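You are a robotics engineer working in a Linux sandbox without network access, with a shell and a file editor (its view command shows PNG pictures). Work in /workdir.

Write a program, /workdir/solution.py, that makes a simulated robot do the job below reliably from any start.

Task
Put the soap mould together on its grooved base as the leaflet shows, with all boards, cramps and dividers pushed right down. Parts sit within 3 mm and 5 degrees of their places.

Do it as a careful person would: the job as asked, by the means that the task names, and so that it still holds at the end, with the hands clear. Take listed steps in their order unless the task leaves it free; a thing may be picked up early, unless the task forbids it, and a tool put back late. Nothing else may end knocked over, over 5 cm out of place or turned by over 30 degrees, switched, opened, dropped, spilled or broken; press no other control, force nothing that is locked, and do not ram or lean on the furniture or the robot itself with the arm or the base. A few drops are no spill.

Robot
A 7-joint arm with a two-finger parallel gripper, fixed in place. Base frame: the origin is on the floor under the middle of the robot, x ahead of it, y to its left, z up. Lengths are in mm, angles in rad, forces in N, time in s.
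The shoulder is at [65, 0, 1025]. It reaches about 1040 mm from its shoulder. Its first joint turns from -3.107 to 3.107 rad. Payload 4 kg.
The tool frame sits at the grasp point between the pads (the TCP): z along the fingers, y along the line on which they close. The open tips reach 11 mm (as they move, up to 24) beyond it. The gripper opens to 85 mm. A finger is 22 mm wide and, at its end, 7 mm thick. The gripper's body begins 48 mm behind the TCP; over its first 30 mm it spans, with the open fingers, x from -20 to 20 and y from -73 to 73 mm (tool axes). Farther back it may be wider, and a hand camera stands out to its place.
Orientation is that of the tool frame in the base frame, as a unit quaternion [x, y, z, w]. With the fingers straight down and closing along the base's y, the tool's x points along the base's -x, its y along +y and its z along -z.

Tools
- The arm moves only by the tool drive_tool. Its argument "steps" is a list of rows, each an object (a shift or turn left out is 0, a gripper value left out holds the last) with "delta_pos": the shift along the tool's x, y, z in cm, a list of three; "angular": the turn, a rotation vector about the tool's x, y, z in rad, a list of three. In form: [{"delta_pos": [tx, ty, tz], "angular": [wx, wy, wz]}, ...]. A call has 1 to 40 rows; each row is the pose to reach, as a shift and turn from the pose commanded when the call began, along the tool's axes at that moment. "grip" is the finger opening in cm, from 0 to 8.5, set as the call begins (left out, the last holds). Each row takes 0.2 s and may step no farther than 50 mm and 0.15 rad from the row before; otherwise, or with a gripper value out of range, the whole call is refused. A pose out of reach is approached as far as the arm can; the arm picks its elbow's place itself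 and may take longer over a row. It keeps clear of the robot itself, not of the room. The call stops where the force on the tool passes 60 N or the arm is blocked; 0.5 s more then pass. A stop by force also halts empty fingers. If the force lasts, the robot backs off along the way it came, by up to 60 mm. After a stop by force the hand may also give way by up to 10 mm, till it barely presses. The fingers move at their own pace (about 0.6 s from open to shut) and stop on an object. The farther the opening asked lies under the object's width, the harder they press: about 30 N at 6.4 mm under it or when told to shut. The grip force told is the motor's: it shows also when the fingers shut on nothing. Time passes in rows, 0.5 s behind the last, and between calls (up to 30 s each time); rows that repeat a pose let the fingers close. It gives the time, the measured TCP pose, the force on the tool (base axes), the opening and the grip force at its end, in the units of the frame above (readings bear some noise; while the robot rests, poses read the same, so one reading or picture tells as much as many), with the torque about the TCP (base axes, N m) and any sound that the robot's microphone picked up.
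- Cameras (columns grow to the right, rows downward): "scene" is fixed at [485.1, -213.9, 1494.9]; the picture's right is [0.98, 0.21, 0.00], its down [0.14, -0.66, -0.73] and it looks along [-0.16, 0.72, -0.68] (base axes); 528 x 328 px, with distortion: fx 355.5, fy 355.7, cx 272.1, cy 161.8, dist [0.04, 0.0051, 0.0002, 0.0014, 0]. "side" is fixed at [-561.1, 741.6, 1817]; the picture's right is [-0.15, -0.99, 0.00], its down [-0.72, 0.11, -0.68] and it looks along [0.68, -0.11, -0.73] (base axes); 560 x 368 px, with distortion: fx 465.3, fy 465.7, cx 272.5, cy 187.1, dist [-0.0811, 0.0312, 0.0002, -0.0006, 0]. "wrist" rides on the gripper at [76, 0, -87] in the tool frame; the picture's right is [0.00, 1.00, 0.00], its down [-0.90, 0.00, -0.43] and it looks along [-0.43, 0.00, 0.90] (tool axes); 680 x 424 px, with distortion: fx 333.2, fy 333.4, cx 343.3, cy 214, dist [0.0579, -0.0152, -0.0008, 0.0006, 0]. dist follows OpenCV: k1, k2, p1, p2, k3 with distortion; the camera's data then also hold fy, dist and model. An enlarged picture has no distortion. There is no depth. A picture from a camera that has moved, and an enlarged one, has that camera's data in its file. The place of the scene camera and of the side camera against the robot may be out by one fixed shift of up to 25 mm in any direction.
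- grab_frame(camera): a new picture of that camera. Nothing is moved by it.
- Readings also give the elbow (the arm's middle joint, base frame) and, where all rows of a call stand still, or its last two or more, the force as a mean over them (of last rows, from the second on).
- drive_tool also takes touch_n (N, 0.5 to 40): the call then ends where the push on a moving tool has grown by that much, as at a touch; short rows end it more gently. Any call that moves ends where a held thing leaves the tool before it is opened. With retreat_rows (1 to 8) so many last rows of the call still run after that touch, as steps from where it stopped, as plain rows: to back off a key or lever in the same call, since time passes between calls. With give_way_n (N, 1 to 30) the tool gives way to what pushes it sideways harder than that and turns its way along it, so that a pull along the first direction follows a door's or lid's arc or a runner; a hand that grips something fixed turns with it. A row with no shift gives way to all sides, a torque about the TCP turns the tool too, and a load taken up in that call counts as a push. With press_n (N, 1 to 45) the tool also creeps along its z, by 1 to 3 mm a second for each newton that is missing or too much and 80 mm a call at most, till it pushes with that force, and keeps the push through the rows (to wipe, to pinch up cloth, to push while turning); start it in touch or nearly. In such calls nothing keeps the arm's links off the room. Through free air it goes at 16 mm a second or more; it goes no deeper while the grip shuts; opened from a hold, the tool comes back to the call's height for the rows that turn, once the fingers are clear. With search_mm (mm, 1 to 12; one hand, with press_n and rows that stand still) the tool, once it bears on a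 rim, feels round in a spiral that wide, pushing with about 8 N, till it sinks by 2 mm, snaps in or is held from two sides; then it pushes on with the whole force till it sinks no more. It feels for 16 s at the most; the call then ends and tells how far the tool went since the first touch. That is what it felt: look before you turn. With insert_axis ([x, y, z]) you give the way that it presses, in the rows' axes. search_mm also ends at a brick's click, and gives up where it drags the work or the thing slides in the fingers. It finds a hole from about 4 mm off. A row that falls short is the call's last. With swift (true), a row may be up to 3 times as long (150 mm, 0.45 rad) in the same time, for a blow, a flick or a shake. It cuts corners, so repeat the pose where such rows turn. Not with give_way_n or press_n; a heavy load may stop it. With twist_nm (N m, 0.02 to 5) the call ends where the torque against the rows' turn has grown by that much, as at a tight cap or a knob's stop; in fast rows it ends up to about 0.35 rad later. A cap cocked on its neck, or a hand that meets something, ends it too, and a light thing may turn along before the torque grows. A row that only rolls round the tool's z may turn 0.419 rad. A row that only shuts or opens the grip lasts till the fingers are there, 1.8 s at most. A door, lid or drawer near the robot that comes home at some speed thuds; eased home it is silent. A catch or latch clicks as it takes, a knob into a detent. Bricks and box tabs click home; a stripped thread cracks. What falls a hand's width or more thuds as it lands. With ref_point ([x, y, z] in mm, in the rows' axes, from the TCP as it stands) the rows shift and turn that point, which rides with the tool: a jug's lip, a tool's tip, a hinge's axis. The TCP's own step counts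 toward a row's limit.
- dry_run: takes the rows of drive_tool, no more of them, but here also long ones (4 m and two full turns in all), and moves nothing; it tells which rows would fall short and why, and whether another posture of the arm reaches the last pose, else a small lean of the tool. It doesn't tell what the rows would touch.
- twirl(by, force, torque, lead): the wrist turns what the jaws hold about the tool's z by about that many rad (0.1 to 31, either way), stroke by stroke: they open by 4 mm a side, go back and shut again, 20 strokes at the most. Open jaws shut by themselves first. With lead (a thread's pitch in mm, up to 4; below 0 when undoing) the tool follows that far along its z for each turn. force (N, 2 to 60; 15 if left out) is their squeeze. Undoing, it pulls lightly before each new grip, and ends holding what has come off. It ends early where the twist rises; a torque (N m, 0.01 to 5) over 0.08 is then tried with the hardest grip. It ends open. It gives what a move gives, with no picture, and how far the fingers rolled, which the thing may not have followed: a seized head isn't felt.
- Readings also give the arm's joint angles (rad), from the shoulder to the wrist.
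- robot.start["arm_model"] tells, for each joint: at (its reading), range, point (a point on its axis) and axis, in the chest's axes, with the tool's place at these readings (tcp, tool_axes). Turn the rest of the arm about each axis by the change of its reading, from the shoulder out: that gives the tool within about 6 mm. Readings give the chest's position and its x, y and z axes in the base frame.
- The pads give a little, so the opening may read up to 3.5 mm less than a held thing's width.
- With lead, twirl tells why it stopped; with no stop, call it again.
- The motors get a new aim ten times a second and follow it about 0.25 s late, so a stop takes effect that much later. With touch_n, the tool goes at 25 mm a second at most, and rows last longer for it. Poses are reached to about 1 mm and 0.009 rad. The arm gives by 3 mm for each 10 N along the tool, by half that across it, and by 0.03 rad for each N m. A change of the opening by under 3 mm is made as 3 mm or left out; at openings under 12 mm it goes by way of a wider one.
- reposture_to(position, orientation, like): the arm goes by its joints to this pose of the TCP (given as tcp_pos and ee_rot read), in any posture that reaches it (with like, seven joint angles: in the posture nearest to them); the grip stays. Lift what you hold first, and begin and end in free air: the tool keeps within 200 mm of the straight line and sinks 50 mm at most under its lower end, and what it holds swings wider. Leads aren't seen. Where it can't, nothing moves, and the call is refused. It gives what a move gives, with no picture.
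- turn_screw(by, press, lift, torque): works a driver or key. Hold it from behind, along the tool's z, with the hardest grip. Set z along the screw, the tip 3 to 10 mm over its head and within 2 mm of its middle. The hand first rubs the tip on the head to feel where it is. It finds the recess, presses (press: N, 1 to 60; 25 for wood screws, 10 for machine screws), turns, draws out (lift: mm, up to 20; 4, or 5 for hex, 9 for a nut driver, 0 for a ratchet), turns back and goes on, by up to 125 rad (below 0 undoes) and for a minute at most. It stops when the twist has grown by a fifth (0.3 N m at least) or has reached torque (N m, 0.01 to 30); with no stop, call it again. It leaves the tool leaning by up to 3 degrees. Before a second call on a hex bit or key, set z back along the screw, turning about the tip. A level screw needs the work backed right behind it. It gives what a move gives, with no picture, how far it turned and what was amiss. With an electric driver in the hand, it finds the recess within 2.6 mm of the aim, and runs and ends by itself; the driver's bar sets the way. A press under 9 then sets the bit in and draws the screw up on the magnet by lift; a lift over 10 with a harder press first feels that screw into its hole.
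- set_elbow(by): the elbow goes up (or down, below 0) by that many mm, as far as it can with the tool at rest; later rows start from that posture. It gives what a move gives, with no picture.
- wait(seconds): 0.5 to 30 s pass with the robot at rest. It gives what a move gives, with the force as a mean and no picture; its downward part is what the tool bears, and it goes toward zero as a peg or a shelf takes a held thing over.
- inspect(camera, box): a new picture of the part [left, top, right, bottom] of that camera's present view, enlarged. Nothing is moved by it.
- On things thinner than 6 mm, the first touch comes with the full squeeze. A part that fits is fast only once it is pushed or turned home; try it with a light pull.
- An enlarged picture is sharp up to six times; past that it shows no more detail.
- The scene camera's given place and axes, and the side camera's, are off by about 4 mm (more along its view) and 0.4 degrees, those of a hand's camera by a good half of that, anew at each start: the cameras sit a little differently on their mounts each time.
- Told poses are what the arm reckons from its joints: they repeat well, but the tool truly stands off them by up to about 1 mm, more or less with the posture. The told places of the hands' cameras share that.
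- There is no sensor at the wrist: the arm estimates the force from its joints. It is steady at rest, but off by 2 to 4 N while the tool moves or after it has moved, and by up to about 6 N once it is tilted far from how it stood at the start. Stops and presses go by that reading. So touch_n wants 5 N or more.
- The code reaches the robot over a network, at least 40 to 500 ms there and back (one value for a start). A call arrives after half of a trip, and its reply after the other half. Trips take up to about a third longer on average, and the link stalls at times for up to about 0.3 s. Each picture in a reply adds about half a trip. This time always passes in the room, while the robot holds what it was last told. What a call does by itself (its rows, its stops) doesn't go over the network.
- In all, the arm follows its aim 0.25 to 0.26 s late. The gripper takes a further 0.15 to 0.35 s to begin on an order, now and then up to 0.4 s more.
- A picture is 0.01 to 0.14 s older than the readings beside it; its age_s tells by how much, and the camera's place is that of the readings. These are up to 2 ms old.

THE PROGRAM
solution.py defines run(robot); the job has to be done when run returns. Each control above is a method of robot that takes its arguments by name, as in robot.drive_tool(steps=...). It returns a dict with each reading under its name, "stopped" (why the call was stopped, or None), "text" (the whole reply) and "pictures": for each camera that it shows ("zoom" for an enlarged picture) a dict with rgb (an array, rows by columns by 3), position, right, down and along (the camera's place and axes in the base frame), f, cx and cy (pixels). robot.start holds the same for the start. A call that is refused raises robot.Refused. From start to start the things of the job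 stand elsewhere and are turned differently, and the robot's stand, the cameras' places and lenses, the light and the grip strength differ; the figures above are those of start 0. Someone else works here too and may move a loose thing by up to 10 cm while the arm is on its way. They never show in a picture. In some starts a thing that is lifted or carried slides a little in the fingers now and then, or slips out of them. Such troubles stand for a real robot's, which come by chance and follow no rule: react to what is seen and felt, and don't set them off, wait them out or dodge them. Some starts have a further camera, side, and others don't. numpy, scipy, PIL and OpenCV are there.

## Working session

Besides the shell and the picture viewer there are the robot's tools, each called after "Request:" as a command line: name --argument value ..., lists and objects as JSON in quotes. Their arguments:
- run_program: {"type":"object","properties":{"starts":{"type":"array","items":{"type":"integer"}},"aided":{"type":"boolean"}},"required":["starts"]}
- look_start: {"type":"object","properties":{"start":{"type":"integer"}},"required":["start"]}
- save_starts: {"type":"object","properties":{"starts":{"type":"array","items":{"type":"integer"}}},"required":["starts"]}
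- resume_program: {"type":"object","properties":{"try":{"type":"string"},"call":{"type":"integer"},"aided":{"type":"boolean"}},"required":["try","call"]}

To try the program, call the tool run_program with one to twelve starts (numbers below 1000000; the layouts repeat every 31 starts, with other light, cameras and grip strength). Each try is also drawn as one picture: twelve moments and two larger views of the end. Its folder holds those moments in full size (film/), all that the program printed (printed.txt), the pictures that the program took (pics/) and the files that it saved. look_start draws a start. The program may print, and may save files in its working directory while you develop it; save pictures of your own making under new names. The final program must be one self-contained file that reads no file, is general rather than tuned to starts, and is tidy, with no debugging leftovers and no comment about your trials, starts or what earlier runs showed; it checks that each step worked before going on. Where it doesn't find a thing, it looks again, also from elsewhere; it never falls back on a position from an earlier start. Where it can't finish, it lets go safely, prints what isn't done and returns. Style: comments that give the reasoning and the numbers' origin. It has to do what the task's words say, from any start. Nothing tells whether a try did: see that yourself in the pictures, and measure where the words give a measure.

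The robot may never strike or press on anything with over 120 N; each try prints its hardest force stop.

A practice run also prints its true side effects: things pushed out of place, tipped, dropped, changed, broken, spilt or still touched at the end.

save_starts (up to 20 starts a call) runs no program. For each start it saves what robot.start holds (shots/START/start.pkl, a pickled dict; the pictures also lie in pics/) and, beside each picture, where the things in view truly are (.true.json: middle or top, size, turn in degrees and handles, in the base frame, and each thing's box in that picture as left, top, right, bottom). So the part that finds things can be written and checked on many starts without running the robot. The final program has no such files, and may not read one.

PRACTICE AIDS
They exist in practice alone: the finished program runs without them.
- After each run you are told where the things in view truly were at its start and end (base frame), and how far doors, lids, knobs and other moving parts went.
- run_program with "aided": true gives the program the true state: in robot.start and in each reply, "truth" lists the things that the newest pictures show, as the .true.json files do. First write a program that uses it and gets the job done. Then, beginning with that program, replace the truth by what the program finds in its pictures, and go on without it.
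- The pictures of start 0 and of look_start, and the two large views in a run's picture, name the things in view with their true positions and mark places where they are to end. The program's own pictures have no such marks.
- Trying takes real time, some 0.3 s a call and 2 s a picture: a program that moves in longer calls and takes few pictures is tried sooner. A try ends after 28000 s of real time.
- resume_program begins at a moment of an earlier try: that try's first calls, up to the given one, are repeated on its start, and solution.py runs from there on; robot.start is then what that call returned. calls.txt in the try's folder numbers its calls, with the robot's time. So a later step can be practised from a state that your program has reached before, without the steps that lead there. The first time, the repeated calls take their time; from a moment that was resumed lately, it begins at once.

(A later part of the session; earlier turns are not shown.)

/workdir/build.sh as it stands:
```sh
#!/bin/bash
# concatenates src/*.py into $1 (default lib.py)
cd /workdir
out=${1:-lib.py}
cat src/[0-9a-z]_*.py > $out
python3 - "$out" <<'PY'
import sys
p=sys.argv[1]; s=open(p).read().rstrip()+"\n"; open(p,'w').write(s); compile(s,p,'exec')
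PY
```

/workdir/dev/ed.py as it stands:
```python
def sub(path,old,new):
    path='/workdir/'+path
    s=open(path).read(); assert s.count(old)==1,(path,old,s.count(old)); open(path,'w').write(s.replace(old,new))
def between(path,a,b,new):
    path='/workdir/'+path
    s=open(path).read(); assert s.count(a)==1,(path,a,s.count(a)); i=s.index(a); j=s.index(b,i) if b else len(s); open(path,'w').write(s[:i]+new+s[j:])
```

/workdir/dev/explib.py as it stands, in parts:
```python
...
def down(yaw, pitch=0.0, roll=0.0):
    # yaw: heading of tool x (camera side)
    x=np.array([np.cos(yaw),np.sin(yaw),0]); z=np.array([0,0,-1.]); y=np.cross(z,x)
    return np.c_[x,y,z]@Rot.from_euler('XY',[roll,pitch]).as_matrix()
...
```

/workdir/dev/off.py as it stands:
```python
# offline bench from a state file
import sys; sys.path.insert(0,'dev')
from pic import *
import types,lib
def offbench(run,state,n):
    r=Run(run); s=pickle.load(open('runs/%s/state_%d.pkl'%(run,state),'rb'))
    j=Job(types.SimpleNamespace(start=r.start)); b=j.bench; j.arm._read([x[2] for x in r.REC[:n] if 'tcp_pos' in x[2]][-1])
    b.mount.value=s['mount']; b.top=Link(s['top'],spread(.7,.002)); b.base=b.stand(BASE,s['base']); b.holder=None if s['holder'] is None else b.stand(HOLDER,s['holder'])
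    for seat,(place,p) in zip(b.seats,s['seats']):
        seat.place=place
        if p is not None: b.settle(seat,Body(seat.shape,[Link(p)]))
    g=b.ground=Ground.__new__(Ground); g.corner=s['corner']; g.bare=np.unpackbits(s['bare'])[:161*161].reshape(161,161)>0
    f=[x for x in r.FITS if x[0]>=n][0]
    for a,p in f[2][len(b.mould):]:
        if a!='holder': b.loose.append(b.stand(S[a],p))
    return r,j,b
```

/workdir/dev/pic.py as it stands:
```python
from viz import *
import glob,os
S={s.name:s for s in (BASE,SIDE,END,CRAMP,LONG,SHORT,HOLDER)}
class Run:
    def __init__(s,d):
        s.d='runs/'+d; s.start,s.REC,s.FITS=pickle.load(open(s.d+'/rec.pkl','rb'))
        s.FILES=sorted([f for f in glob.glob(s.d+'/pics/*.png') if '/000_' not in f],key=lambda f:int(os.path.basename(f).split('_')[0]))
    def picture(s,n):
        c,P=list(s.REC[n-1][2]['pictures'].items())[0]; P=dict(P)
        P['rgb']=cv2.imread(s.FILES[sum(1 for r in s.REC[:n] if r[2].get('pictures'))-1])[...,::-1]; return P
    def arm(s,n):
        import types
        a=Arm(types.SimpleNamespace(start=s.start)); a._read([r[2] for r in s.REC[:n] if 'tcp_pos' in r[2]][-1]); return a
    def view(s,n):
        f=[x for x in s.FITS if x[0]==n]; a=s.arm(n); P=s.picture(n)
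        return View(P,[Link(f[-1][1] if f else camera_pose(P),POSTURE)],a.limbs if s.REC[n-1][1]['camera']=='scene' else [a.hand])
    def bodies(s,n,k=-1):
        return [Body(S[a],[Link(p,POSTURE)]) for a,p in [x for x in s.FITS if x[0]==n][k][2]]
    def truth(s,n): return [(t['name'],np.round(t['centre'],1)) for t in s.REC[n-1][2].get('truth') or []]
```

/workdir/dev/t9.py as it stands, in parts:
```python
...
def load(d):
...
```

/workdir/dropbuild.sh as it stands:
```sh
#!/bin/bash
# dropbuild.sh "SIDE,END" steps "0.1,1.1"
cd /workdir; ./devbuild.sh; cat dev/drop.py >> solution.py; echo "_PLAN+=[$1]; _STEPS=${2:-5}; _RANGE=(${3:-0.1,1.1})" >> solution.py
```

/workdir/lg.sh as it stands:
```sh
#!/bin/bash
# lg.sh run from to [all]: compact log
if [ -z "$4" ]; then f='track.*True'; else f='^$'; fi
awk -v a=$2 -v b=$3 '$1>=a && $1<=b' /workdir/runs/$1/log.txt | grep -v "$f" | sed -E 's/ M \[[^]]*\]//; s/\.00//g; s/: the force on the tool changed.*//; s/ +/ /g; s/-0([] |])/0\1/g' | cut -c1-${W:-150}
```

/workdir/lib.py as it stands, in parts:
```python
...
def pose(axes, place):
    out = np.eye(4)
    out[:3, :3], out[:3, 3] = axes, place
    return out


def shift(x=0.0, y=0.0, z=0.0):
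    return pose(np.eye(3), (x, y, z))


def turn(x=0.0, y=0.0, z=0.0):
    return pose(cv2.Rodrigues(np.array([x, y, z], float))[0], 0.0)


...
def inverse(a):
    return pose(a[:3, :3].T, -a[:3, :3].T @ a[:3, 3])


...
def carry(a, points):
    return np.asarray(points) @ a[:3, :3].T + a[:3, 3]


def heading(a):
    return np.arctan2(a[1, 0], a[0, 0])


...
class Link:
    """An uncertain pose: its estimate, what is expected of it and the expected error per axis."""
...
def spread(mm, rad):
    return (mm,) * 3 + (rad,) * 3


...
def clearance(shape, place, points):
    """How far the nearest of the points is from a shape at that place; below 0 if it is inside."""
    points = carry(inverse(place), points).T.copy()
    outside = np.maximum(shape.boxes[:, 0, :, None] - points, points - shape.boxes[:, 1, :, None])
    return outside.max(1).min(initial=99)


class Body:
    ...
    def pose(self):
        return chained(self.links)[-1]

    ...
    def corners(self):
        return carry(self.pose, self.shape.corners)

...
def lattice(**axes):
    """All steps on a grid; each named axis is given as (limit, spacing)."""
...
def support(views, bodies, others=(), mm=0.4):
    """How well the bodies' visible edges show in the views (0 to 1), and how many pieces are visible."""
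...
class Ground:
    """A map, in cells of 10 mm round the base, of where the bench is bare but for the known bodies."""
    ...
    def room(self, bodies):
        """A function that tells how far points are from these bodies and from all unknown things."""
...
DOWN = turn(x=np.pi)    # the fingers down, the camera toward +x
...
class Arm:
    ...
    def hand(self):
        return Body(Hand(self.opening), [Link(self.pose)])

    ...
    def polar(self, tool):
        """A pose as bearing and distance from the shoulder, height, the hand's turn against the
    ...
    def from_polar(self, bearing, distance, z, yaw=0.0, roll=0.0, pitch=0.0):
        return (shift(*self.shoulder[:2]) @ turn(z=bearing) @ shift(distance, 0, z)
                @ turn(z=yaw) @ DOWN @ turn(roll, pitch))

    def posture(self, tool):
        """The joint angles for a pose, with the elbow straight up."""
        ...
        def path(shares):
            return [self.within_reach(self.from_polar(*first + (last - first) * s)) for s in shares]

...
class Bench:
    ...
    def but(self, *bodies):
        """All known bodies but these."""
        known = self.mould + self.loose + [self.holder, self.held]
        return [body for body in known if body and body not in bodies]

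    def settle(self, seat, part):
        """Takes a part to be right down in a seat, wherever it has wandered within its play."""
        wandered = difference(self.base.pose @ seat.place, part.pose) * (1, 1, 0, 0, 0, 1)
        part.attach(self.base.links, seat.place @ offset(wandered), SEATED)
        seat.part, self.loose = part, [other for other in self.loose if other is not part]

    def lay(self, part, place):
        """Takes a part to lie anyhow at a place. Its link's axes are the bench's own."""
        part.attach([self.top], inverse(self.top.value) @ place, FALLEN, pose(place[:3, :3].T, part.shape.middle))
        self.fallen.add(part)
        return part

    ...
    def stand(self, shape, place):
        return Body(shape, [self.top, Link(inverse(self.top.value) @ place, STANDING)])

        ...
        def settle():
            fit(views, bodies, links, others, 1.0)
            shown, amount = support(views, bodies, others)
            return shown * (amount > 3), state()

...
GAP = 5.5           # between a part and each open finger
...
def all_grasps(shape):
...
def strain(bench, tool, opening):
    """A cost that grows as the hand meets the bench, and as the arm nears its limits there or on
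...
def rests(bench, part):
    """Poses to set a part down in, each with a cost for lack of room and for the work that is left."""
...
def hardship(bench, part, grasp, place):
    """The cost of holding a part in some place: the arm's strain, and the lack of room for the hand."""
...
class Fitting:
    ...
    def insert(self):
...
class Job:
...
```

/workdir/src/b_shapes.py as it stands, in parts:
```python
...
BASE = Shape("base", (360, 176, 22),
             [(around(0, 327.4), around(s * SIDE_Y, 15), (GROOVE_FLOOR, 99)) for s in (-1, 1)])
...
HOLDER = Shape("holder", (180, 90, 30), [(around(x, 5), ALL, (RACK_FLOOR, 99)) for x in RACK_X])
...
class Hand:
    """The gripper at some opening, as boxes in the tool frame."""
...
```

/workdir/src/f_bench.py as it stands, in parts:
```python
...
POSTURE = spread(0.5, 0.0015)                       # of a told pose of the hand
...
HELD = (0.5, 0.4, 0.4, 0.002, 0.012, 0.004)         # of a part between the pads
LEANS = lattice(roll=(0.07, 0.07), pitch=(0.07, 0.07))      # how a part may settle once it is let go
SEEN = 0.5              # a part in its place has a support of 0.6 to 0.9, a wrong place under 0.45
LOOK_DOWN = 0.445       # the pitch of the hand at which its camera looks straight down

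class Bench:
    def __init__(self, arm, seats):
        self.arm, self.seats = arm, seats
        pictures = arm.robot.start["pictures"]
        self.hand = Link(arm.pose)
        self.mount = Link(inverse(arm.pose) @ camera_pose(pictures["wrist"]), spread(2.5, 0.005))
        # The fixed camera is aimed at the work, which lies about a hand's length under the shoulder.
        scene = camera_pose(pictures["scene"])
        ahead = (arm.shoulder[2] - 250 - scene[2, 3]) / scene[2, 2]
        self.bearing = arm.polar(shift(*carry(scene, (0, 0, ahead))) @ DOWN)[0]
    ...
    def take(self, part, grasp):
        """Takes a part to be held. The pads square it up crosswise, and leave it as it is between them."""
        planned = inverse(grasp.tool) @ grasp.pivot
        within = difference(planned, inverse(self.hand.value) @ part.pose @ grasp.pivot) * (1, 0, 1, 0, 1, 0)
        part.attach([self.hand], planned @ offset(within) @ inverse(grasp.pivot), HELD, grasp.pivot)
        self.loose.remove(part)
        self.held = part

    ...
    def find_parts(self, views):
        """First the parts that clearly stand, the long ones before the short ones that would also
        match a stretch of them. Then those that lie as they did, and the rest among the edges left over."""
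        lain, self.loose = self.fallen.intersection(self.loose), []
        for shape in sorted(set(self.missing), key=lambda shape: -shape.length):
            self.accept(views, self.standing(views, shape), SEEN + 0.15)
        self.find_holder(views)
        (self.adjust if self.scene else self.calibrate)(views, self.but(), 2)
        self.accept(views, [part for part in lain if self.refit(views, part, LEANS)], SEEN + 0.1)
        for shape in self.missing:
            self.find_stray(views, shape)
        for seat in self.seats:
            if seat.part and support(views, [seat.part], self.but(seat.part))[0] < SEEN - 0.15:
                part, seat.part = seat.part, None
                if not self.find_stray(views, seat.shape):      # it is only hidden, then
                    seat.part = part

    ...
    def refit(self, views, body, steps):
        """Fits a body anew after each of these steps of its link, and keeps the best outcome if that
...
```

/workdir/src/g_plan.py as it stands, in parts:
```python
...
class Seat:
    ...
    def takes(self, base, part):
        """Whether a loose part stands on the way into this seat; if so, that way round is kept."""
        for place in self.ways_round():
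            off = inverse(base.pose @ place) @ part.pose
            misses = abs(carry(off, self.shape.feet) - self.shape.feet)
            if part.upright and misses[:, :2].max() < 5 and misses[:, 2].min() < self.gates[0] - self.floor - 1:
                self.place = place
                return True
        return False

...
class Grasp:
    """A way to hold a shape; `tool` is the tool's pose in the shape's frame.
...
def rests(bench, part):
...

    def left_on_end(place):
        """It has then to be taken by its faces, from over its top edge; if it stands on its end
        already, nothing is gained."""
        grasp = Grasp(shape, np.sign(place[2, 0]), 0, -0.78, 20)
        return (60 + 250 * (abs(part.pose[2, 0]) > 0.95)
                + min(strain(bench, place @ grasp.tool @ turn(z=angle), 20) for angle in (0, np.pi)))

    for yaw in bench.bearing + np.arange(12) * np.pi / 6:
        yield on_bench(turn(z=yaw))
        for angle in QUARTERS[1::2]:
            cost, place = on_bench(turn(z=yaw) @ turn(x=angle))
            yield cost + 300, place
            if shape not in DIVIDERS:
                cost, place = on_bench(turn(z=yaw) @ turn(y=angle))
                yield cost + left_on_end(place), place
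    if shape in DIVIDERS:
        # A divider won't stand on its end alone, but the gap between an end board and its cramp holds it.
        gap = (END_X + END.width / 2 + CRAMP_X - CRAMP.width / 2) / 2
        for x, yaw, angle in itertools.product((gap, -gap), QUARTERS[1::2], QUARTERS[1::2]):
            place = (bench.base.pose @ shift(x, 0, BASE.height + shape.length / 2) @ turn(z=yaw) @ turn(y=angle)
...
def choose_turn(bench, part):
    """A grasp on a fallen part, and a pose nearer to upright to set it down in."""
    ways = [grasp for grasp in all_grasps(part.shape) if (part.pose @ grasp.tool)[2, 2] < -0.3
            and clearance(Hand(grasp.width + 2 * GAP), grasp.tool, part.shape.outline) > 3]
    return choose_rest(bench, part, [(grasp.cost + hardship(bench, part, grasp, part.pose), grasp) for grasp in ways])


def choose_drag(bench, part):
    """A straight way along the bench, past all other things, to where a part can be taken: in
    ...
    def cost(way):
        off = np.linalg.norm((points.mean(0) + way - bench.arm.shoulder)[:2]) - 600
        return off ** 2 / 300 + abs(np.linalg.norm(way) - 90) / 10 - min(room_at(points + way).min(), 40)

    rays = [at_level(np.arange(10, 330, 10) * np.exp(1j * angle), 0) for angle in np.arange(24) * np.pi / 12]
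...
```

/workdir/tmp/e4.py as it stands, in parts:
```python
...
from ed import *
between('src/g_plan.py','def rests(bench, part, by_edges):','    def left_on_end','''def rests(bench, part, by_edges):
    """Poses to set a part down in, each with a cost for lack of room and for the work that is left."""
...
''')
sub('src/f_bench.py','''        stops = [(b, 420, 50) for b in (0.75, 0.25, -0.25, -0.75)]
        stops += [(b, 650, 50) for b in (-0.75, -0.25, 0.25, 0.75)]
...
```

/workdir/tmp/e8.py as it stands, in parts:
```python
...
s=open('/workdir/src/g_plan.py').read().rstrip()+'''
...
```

View /workdir/tmp/a.png

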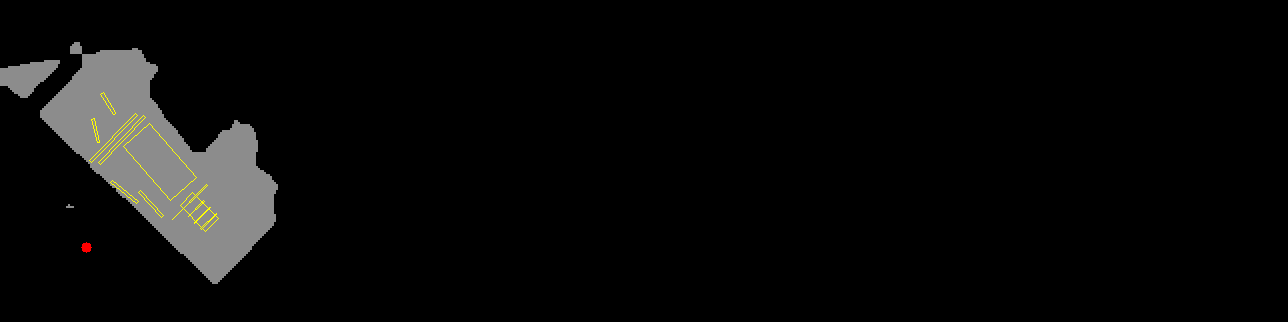

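```bash
cd /workdir && cat > tmp/q.py <<'E'
import sys; sys.path.insert(0,'dev')
from off import *
np.set_printoptions(precision=2,suppress=True,linewidth=200)
r,j,b=offbench('037_start10',96,187)
part=[p for p in b.loose if not p.upright][0]
print('yaw',np.arange(-6,6)*30)
for pitch in (0.78,-0.78):
  for d in (480,540,600,660,720):
    print(pitch,d,np.array([min(strain(b,j.arm.from_polar(1.5,d,b.level+30,y,0,pitch),60),9999) for y in np.arange(-6,6)*np.pi/6]).astype(int))
R=list(rests(b,part))
ways = [grasp for grasp in all_grasps(part.shape) if (part.pose @ grasp.tool)[2, 2] < -0.3 and clearance(Hand(grasp.width + 2 * GAP), grasp.tool, part.shape.outline) > 3]
P=sorted([(g.cost+hardship(b,part,g,part.pose),i) for i,g in enumerate(ways)])
for c,i in [x for x in P if abs(ways[x[1]].pitch)>0.5][:12]:
    g=ways[i]; best=min((l+hardship(b,part,g,p),l) for l,p in R if abs(p[2,1])<.5 and (p@g.tool)[2,2]<-.3)
    print('%.0f'%c,round(g.x),g.pitch,round(g.depth),round(g.width),np.round(best),j.arm.polar(part.pose@g.tool),j.arm.posture(part.pose@g.tool))
E
python3 tmp/q.py
```

```text
yaw [-180 -150 -120  -90  -60  -30    0   30   60   90  120  150]
0.78 480 [1547  132    6    6    7 2023 7776 2023    7    6    6  132]
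0.78 540 [4079 1442   12    6    6 1121 7776 1121    6    6   12 1442]
0.78 600 [9999 6134  842    6    6   46   46   46    6    6  842 6134]
0.78 660 [9999 9999 5164    6    6   46   46   46    6    6 5164 9999]
0.78 720 [9999 9999 9999 1564    6   46   46   46    6 1564 9999 9999]
-0.78 480 [9999 2405    6    6    6   98  300   98    6    6    6 2405]
-0.78 540 [9999 1772    6    6   12 1442 2832 1442   12    6    6 1772]
-0.78 600 [5726 1574    6    6  842 6134 9173 6134  842    6    6 1574]
-0.78 660 [5726 1574    6    6 5164 9999 9999 9999 5164    6    6 1574]
-0.78 720 [5726 1574    6 1564 9999 9999 9999 9999 9999 1564    6 1574]
58 44 0.78 11 55 [439. 431.] [  1.51 595.14 768.82   0.51  -0.01   0.78] [ 1.26  0.89  0.    1.96 -2.12  0.59  2.8 ]
811 29 0.78 11 55 [439. 431.] [  1.5  582.48 768.83   0.52  -0.01   0.78] [ 1.24  0.88  0.    2.   -2.12  0.61  2.83]
864 14 0.78 11 55 [350. 309.] [  1.49 569.9  768.84   0.53  -0.01   0.78] [ 1.21  0.87  0.    2.03 -2.13  0.63  2.87]
914 0 0.78 11 55 [268.  84.] [  1.48 557.43 768.86   0.54  -0.01   0.78] [ 1.19  0.87  0.    2.06 -2.13  0.65  2.9 ]
940 44 0.78 20 55 [433.  84.] [  1.51 595.16 759.82   0.51  -0.01   0.78] [ 1.26  0.91  0.    1.96 -2.14  0.6   2.82]
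966 -15 0.78 11 55 [197.  84.] [  1.46 545.05 768.87   0.56  -0.01   0.78] [ 1.16  0.86  0.    2.1  -2.12  0.67  2.93]
1001 29 0.78 20 55 [439. 431.] [  1.5  582.5  759.83   0.52  -0.01   0.78] [ 1.24  0.9   0.    1.99 -2.15  0.62  2.86]
1015 -29 0.78 11 55 [150.  84.] [  1.45 532.78 768.88   0.57  -0.01   0.78] [ 1.13  0.86  0.    2.13 -2.12  0.69  2.96]
1058 14 0.78 20 55 [357.  84.] [  1.49 569.93 759.84   0.53  -0.01   0.78] [ 1.21  0.9   0.    2.03 -2.15  0.64  2.89]
1059 -44 0.78 11 55 [117.  84.] [  1.43 520.62 768.9    0.59  -0.01   0.78] [ 1.1   0.86  0.    2.16 -2.11  0.71  2.99]
1113 0 0.78 20 55 [268.  84.] [  1.48 557.45 759.86   0.54  -0.01   0.78] [ 1.19  0.89  0.    2.06 -2.15  0.66  2.93]
1169 -15 0.78 20 55 [198.  84.] [  1.46 545.07 759.87   0.56  -0.01   0.78] [ 1.16  0.89  0.    2.09 -2.15  0.68  2.96]
```

```bash
cd /workdir && cat > tmp/e.py <<'E'
import sys; sys.path.insert(0,'dev')
from ed import *
between('src/g_plan.py','    def left_on_end(place):','    for yaw in bench.bearing','''    def next_strain(tool):
        return min(strain(bench, tool @ turn(z=angle), 20) for angle in (0, np.pi))

    def left_flat(place):
        """It has then to be taken by its edges, with the hand leaning along it."""
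        over = shift(*carry(place, shape.middle) + (0, 0, 25)) @ turn(z=heading(place)) @ DOWN
        return 250 + sum(next_strain(over @ turn(y=pitch)) for pitch in (0.78, -0.78))

    def left_on_end(place):
        """It has then to be taken by its faces, from over its top edge; if it stands on its end
        already, nothing is gained."""
        grasp = Grasp(shape, np.sign(place[2, 0]), 0, -0.78, 20)
        return 60 + 250 * (abs(part.pose[2, 0]) > 0.95) + next_strain(place @ grasp.tool)

''')
sub('src/g_plan.py','yield cost + 300, place','yield cost + left_flat(place), place')
E
python3 tmp/e.py; ./build.sh; nproc; cat > dev/mc.py <<'E'
# Monte Carlo of the recovery planner: python3 dev/mc.py SHAPE count
import sys; sys.path.insert(0,'dev')
from off import *
import time
name,count=sys.argv[1],int(sys.argv[2]); shape=getattr(lib,name); rng=np.random.default_rng(int(sys.argv[3]) if len(sys.argv)>3 else 0)
runs=[d[5:] for d in sorted(glob.glob('runs/03[567]_*')) if os.path.exists(d+'/ground.pkl')]
out=[]
for k in range(count):
    run=runs[rng.integers(len(runs))]; r=Run(run); j=Job(types.SimpleNamespace(start=r.start)); b=j.bench
    f=r.FITS[0][2]; b.top=Link(shift(*f[0][1][:3,3]),spread(1,.01)); b.base=b.stand(BASE,f[0][1])
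    for a,p in f[1:]:
        if a=='holder': b.holder=b.stand(HOLDER,p)
        else: b.loose.append(b.stand(S[a],p))
    g=b.ground=Ground.__new__(Ground); g.bare,g.corner=pickle.load(open('runs/%s/ground.pkl'%run,'rb'))[:2]
    idx=[i for i,s in enumerate(b.seats) if s.shape is shape]; n=idx[rng.integers(len(idx))]
    for seat in b.seats[:n]:
        p=[p for p in b.loose if p.shape is seat.shape][0]; b.lay(p,b.base.pose@seat.place); b.settle(seat,p)
    part=[p for p in b.loose if p.shape is shape][0]; home=part.pose[:3,3].copy(); room=g.room(b.but(part))
    while True:
        c=home+(b.base.pose[:3,3]-home)*rng.uniform(0,1)+rng.normal(0,70,3); c[2]=b.level+shape.width/2
        place=shift(*c)@turn(z=rng.uniform(0,6.3))@turn(x=np.pi/2*rng.choice([-1,1]))@shift(*-shape.middle)
        if room(carry(place,shape.outline)).min()>3: break
    b.lay(part,place); seq=''; t=time.time(); pol=j.arm.polar(shift(*c)@turn(z=heading(place))@DOWN)
    try:
        for _ in range(7):
            if part.upright: break
            plan=choose_turn(b,part)
            if plan: b.lay(part,plan[1]); seq+='EFU'[abs(plan[1][2,:3]).argmax()]
            else: b.lay(part,shift(*choose_drag(b,part))@part.pose); seq+='d'
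    except Trouble: seq+='X'
    out.append(seq+('' if len(seq)<4 and seq[-1]=='U' else '(%d %s d%.0f y%.1f)'%(k,run[9:],pol[1],pol[3])))
print(name,*out)
E
for s in SIDE END CRAMP LONG SHORT; do OMP_NUM_THREADS=1 timeout 560 python3 dev/mc.py $s 40 & done; wait
```

```text
2
CRAMP dEU EU EU FEU dEU EU EU EU EU EU FEU EU EU EU EU EU EU EU dEU EU EU EU EU EU EU dEU FEU EU EU EU FEU EU EU EU EU EU EU dEU EU EU
END dEU EU EU EU EU EU EU EU EU dEU EU FEU dEU EU EU EU EU EU dEU EU EU EU EU EU EU EU EU EU EU EU EU FEU EU EU EU EU EU EU EU EU
SHORT dEU FFFFFFF(1 4 d699 y-1.4) FEU FEU ddddddd(4 6 d751 y1.5) FEU dFEU(6 3 d788 y-1.9) FEU FEU EU FEU FEU FEU FEU FEU FEU FEU dFEU(17 3 d817 y1.5) FEU FEU FEU FEU FEU EU EU FEU FEU FEU EU FEU FFFFFFF(30 4 d700 y-3.1) ddFEU(31 3 d780 y1.5) EU FEU FEU FEU EU FEU FEU EU
LONG ddddddd(0 3 d794 y1.4) EU EU EU ddddddd(4 6 d769 y1.4) EU EU EU EU EU ddddEU(10 6 d796 y1.8) EU EU EU EU EU EU EU EU EU EU EU dEU EU EU EU ddddddd(26 6 d756 y1.4) EU EU EU EU EU EU EU EU EU EU EU EU EU
SIDE EU ddddddd(1 2 d893 y-1.4) EU dEU ddddddd(4 2 d836 y1.5) EU EU EU EU EU dEU EU EU EU EU EU EU EU EU ddddddd(19 3 d866 y1.8) EU ddddddd(21 2 d869 y-1.8) EU EU EU ddddddd(25 6 d832 y-1.8) EU EU EU EU EU EU dddddEU(32 0 d713 y2.7) dEU EU ddddddd(35 3 d684 y-0.4) EU ddddddd(37 3 d869 y1.3) FEU FEU
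```

```bash
cd /workdir && python3 - <<'E'
import sys; sys.path.insert(0,'dev')
from ed import *
sub('dev/mc.py',"turn(z=rng.uniform(0,6.3))","turn(z=heading(part.pose)+rng.normal(0,0.4))")
sub('dev/mc.py',"*rng.uniform(0,1)+rng.normal(0,70,3)","*rng.uniform(0,1)**2+rng.normal(0,50,3)")
sub('dev/mc.py',"    try:\n","    hist=[part.corners]\n    try:\n")
sub('dev/mc.py',"seq+='d'\n","seq+='d'\n            hist.append(part.corners)\n")
sub('dev/mc.py',"    out.append(","""    if not(len(seq)<5 and seq[-1]=='U'):
        im=cv2.cvtColor(cv2.resize(g.bare.T.astype(np.uint8)*100,None,fx=2.5,fy=2.5,interpolation=0),8)
        for cs,col in (([x.corners for x in b.but(part)],(0,255,255)),(hist[1:],(255,128,0)),(hist[:1],(0,0,255))):
            for c in cs: cv2.polylines(im,[cv2.convexHull(((c[:,:2]-g.corner)/4).astype(np.int32))],True,col)
        cv2.circle(im,tuple(((j.arm.shoulder[:2]-g.corner)/4).astype(int).tolist()),5,(0,0,255),-1)
        cv2.imwrite('tmp/mc_%s_%d.png'%(name,k),im[::-1][40:370,30:360])
    out.append(""")
E
rm -f tmp/mc_*; for s in SIDE SHORT; do OMP_NUM_THREADS=1 timeout 560 python3 dev/mc.py $s 50 & done; wait; cat > dev/mcs.py <<'E'
import glob,cv2,numpy as np
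ims=[]
for f in sorted(glob.glob('tmp/mc_*'))[:8]:
    im=cv2.imread(f); cv2.putText(im,f[7:-4],(5,15),0,.5,(255,255,255)); ims.append(im)
ims+=[ims[0]*0]*(-len(ims)%4)
cv2.imwrite('tmp/a.png',np.vstack([np.hstack(ims[i:i+4]) for i in range(0,len(ims),4)]))
E
python3 dev/mcs.py
```

```text
SHORT FEU EU EU FEU EU EU FEU EU dFEU(8 3 d751 y1.5) FEU EU FEU dEU EU FEU FEU FEU FEU FEU FEU FEU EU EU dFEU(23 15 d820 y-1.8) FEU FEU FEU FEU EU FEU FEU FFFFFFF(31 4 d484 y0.8) FEU FEU EU FEU EU EU FEU FEU FEU EU EU EU EU FEU EU FEU dFEU(48 2 d799 y-2.4) EU
SIDE EU dEU dEU EU EU EU dEU EU ddEU(8 6 d758 y-0.4) EU dEU EU dEU EU EU EU dEU EU dEU EU ddddddd(20 2 d825 y-1.7) EU EU dEU ddEU(24 0 d691 y-0.4) EU EU EU EU EU EU dEU EU EU EU dEU EU dEU EU EU dEU EU EU EU dEU EU dEU EU EU EU
```

View /workdir/tmp/a.png

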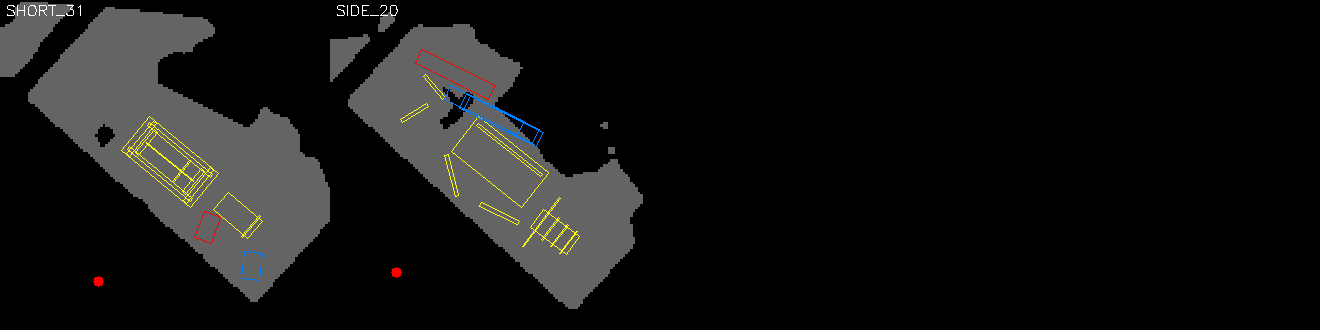

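```bash
cd /workdir && W=200 ./lg.sh 037_start6 272 322 all | grep -v "drive" | grep -v "truth-est"; cat dev/show.py; python3 dev/show.py runs/037_start6 2 0.9 287 288
```

```text
 272 518.5 track long divider held True 0.84/41 0.88/7 [0.31 -0.36 -0.49|0 9 -3] 
 272 518.5 SETDOWN [701.9 48.0 890.7] up [1.0 -0.0 -0.0] polar [0.1 608.8 903.0 1.5 0.0 -0.8 0.0]
 276 532.9 track long divider held True 0.83/40 0.87/10 [-0.04 0.22 0.02|1 1 0] 
 279 535.6 track long divider held True 0.83/40 0.87/10 [0 0 0.02|0 0 0] 
 283 546.7 let go, up [ 1. -01 02] low 22.5
 284 548.8 PICK long divider [702.0 48.8 891.0] x 0.0 pitch -0.78 depth 28 roll 0
 288 561.2 track long divider False 0.21/29 0.12/55 [0 0 0|0 0 0] top[-0.28 -0.60 0.13|0 0 -1]
 288 561.2 TROUBLE the long divider is no longer where it was
 288 561.2 CAUGHT Trouble the long divider is no longer where it was
 309 612.3 repos {'position': [438.40051129358693, -412.4857222419719, 1111.341466506833], 'like': [-0.8314201153681747, 0.27398863712789356, 0.0, 1.4230636157647703, -05810627095252504, 0.99728812356
 321 633.9 SURVEY level 747.0 mount [-0.82 -0.61 -0.91|1 1 -1] [('base', [660.0, 180.0, 747.0], 93), ('short divider', [708.0, -143.0, 755.0], -160), ('short divider', [723.0, -185.0, 755.0], 20), ('s
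 321 633.9 TROUBLE a long divider is not to be found
 321 633.9 CAUGHT Trouble a long divider is not to be found
# python3 dev/show.py run_dir cols scale call...   : overlays of the fitted state at those calls
from viz import *
import glob,json,os
d=sys.argv[1]; start,REC,FITS=pickle.load(open(d+'/rec.pkl','rb'))
S={s.name:s for s in (BASE,SIDE,END,CRAMP,LONG,SHORT,HOLDER)}
FILES=sorted([f for f in glob.glob(d+'/pics/*.png') if '/000_' not in f],key=lambda f:int(os.path.basename(f).split('_')[0]))
def picture(n):
    c,P=list(REC[n-1][2]['pictures'].items())[0]; P=dict(P)
    P['rgb']=cv2.imread(FILES[sum(1 for r in REC[:n] if r[2].get('pictures'))-1])[...,::-1]; return P
ims=[]
if os.path.exists('tmp/a.png'): os.remove('tmp/a.png')
for n in map(int,sys.argv[4:]):
    while not REC[n-1][2].get('pictures'): n-=1
    f=[x for x in FITS if x[0]==n]
    v=View(picture(n),[Link(f[-1][1] if f else camera_pose(picture(n)),POSTURE)])
    im=draw(v,[Body(S[a],[Link(p,POSTURE)]) for a,p in (f[-1][2] if f else [])],scale=float(sys.argv[3]),col=(255,255,0))
    cv2.putText(im,str(n),(5,20),0,0.7,(0,255,255),2); ims.append(im)
mont(ims,'tmp/a.png',int(sys.argv[2]))
```

View /workdir/tmp/a.png

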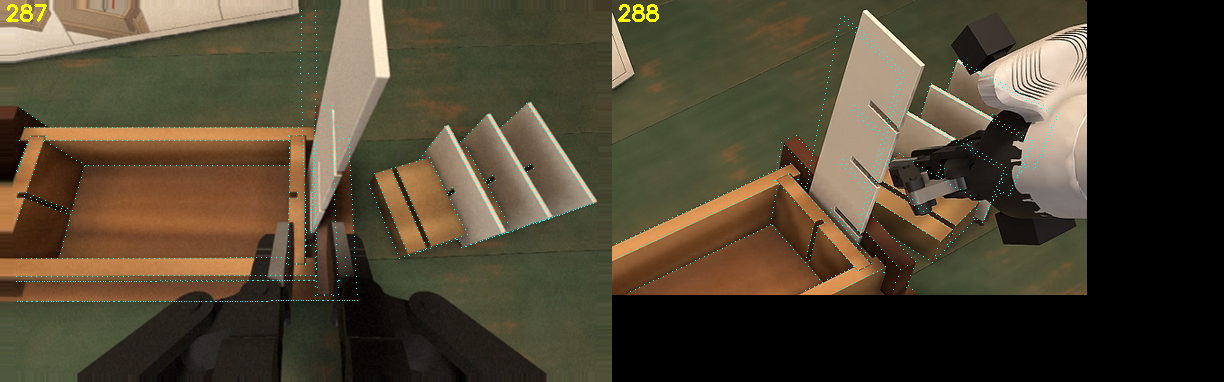

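```bash
cd /workdir && cat > tmp/e.py <<'E'
import sys; sys.path.insert(0,'dev')
from ed import *
sub('src/f_bench.py','''LEANS = lattice(roll=(0.07, 0.07), pitch=(0.07, 0.07))      # how a part may settle once it is let go
''','')
sub('src/f_bench.py','''class Bench:
''','''def leans(part):
    """The steps by which a fallen part may tip about its foot once it is let go."""
    steps = lattice(roll=(0.07, 0.035), pitch=(0.07, 0.035))
    steps[:, :3] = np.cross(steps[:, 3:], (0, 0, np.ptp(part.corners[:, 2]) / 2))
    return steps


class Bench:
''')
s=open('src/f_bench.py').read().replace('part, LEANS)','part, leans(part))'); open('src/f_bench.py','w').write(s)
sub('src/g_plan.py','''        return off ** 2 / 300 + abs(np.linalg.norm(way) - 90) / 10 - min(room_at(points + way).min(), 40)
''','''        room = room_at(points + way)
        return off ** 2 / 300 + abs(np.linalg.norm(way) - 90) / 10 + 300 * (room < 3).mean() - min(room.min(), 40)
''')
E
python3 tmp/e.py; ./build.sh; cat > tmp/q.py <<'E'
import sys; sys.path.insert(0,'dev')
from off import *
import time
np.set_printoptions(precision=3,suppress=True,linewidth=200)
r,j,b=offbench('037_start6',289,287)
part=[p for p in b.loose if not p.upright][0]; p0=part.pose
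for views in ([r.view(287),r.view(288)],[r.view(n) for n in range(289,308) if r.REC[n-1][0]=='grab_frame']):
    for v in views[2:] and views: v.links=[Link(v.pose@inverse(b.mount.expected)@b.mount.value,POSTURE)]
    b.lay(part,p0); t=time.time(); print(len(views),b.refit(views,part,leans(part)),part.corners.mean(0),part.pose[2,:3],support(views,[part],b.but(part),0.5),time.time()-t)
print([t for t in r.truth(288) if 'long white' in t[0]])
E
python3 tmp/q.py
```

```text
2 True [665.956  38.43  893.146] [ 0.997  0.083 -0.004] (np.float64(0.6609184430517047), np.float64(86.99778106960261)) 0.7382171154022217
8 True [668.163  38.472 891.578] [0.997 0.083 0.006] (np.float64(0.7821150011462743), np.float64(62.55938228050039)) 1.7473490238189697
[('long white divider', array([668.,  38., 891.]))]
```

```bash
cd /workdir && W=170 ./lg.sh 037_start15 270 345 | grep -v "track" | grep -v "drive.*x1 "; python3 dev/show.py runs/037_start15 2 0.9 297 298 829 830
```

```text
 270 337.5 EXAMINE long divider True [484.1 451.6 843.8] up [-0.03 -0.02 1. ] miss [-1.11755421 -0.6470345 0.15814118]
 270 337.5 SURVEY level 735.2 mount [-1.20 -1.63 3.69|3 -3 -5] [('base', [480.0, 448.0, 735.0], 142), ('short divider', [681.0, 201.0, 743.0], 70), ('short divider', [723
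 270 337.5 PICK long divider [485.3 451.6 808.9] x 0 pitch 0 depth 28 roll 0
 271 341.5 drive [12.91 0 -27.08|0 0 0]x6 F [-0.8 0.0 2.1] w 0.0 
 272 346.4 drive [54.14 -130.51 58.92|387 -300 -1889]x21 {'grip': 1.5} F [0.9 0.4 1.2] w 14.8 
 275 348.5 drive [2.11 -1.48 63.92|-5 -1 0]x5 F [-0.6 0.0 0.0] w 14.8 
 278 351.3 drive [-0.26 0.31 35.71|4 1 0]x9 {'touch_n': 10.0} F [-0.8 -0.9 1.1] w 14.8 
 281 353.5 drive [0 0 0|0 0 0]x4 {'grip': 0.0} F [-1.1 -1.0 1.7] w 3.9 
 283 353.5 PUT long divider [0.0 0.0 22.0]
 284 357.2 drive [-1.25 -4.14 -43.32|21 25 47]x13 F [0.5 0.7 0.3] w 3.9 
 287 359.1 drive [-0.38 0.03 37.60|-1 1 -1]x4 F [1.9 -0.6 5.3] w 3.9 
 290 360.8 drive [4.35 -0.13 -4.37|3 -238 -7]x3 F [0.9 0.5 4.4] w 3.9 
 295 362.8 lined 80 x -0.3 y 0.1 0.1 z 1.0 0.1
 296 364.2 drive [2.74 0.05 11.25|0 0 0]x3 {'touch_n': 25.0} F [1.4 0.0 4.4] w 3.9 
 298 364.2 sunk 69 x 6.7 y -0.8 3.6 z 47.8 -35.0 F [0.5 -0.8 4.5] lag 1.7 MISS
 300 371.7 drive [6.25 1.10 -3.71|-5 -337 -8]x5 F [1.7 0.6 6.4] w 3.9 
 303 373.7 drive [5.27 -0.50 2.15|2 -241 -7]x4 F [4.5 1.1 7.3] w 4.4 
 310 376.7 lined 80 x -0.3 y -0.6 -0.3 z 0.8 1.1
 311 378.1 drive [8.72 0.06 8.19|0 0 0]x3 {'touch_n': 25.0} F [4.6 -1.0 11.6] w 4.4 
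 313 378.1 sunk 69 x 5.7 y -2.4 -1.9 z 35.3 -22.8 F [-1.3 -2.2 12.3] lag 7.7 MISS
 314 379.9 drive [-7.04 -0.05 -6.61|0 0 0]x3 F [1.1 -0.9 1.6] w 4.4 
 315 381.1 drive [1.83 -0.08 -1.67|6 -214 -1]x3 F [-1.4 -3.3 20.2] w 3.9 
 336 390.9 lined 80 x 2.7 y -1.4 -2.2 z 18.2 5.7
 337 392.9 drive [19.90 0.19 11.48|0 0 0]x6 {'touch_n': 25.0} F [-1.3 -8.0 45.0] w 4.4 
 339 392.9 sunk 69 x 5.3 y -2.0 -7.4 z 29.1 1.2 F [1.4 6.4 45.3] lag 30.2 MISS
 340 395.8 drive [-27.91 -0.27 -16.10|0 0 0]x9 F [-0.8 -0.9 12.3] w 3.9 
 341 396.9 drive [12.81 0.42 8.84|4 -29 -2]x2 F [-1.2 -4.6 33.0] w 3.9 
```

View /workdir/tmp/a.png

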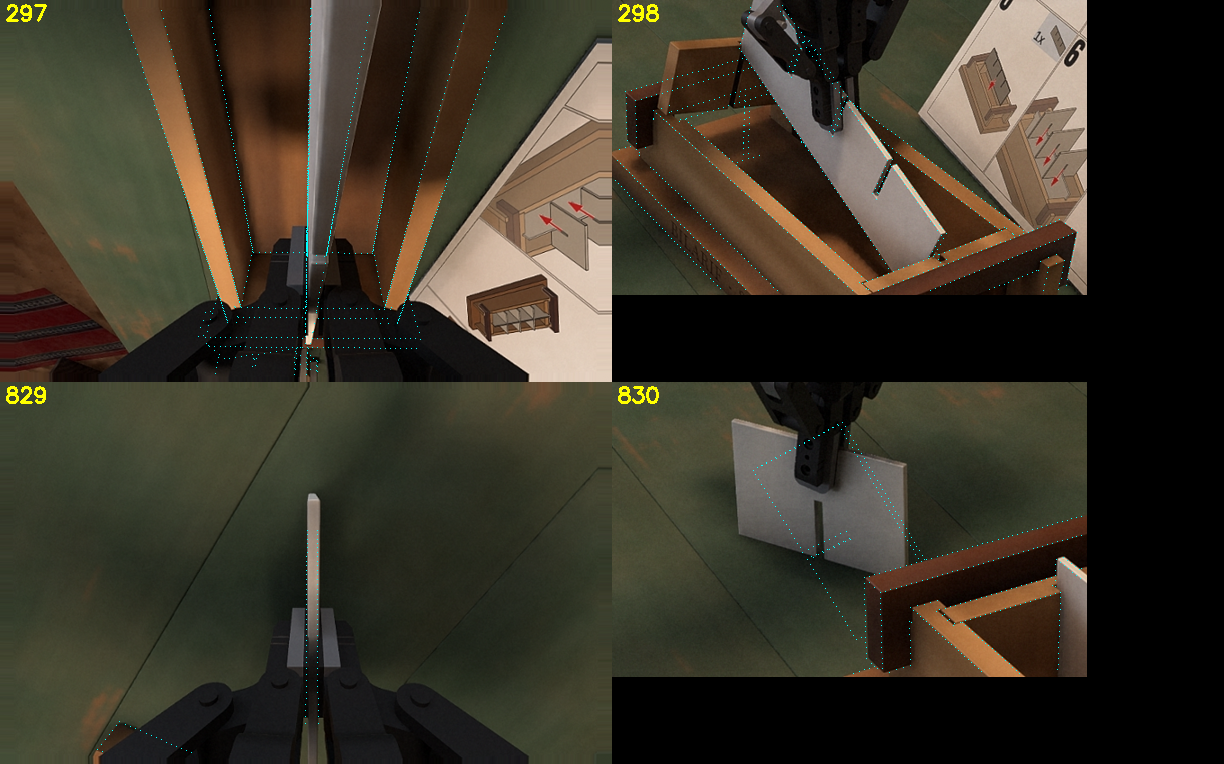

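```bash
cd /workdir && cat > tmp/e.py <<'E'
import sys; sys.path.insert(0,'dev')
from ed import *
sub('src/f_bench.py','inverse(self.hand.value) @ part.pose @ grasp.pivot','inverse(self.arm.pose) @ part.pose @ grasp.pivot')
sub('src/g_plan.py','misses[:, :2].max() < 5 and','misses[:, :2].max() < 15 and')
E
python3 tmp/e.py; cat > src/0_head.py <<'E'
"""Puts the soap mould together on its grooved base, in the leaflet's order: the two long sides,
the two ends, the two cramps, the long divider and the three short ones.

The kit's shapes are known, and every place comes from fitting their edges to pictures. The hand's
camera surveys the bench. Each part is then taken by its top, measured as it sits between the
fingers, lined up against its neighbours as they really sit, lowered in short strokes, and pressed
till it is seen to be right down. Whatever goes otherwise raises Trouble: the hand is freed, the
bench is surveyed anew, a part that has fallen is set up again, and the job goes on from there.
"""

E
./dropbuild.sh "SIDE,END" 2 "0.1,0.9"
```

```text
(no output)
```

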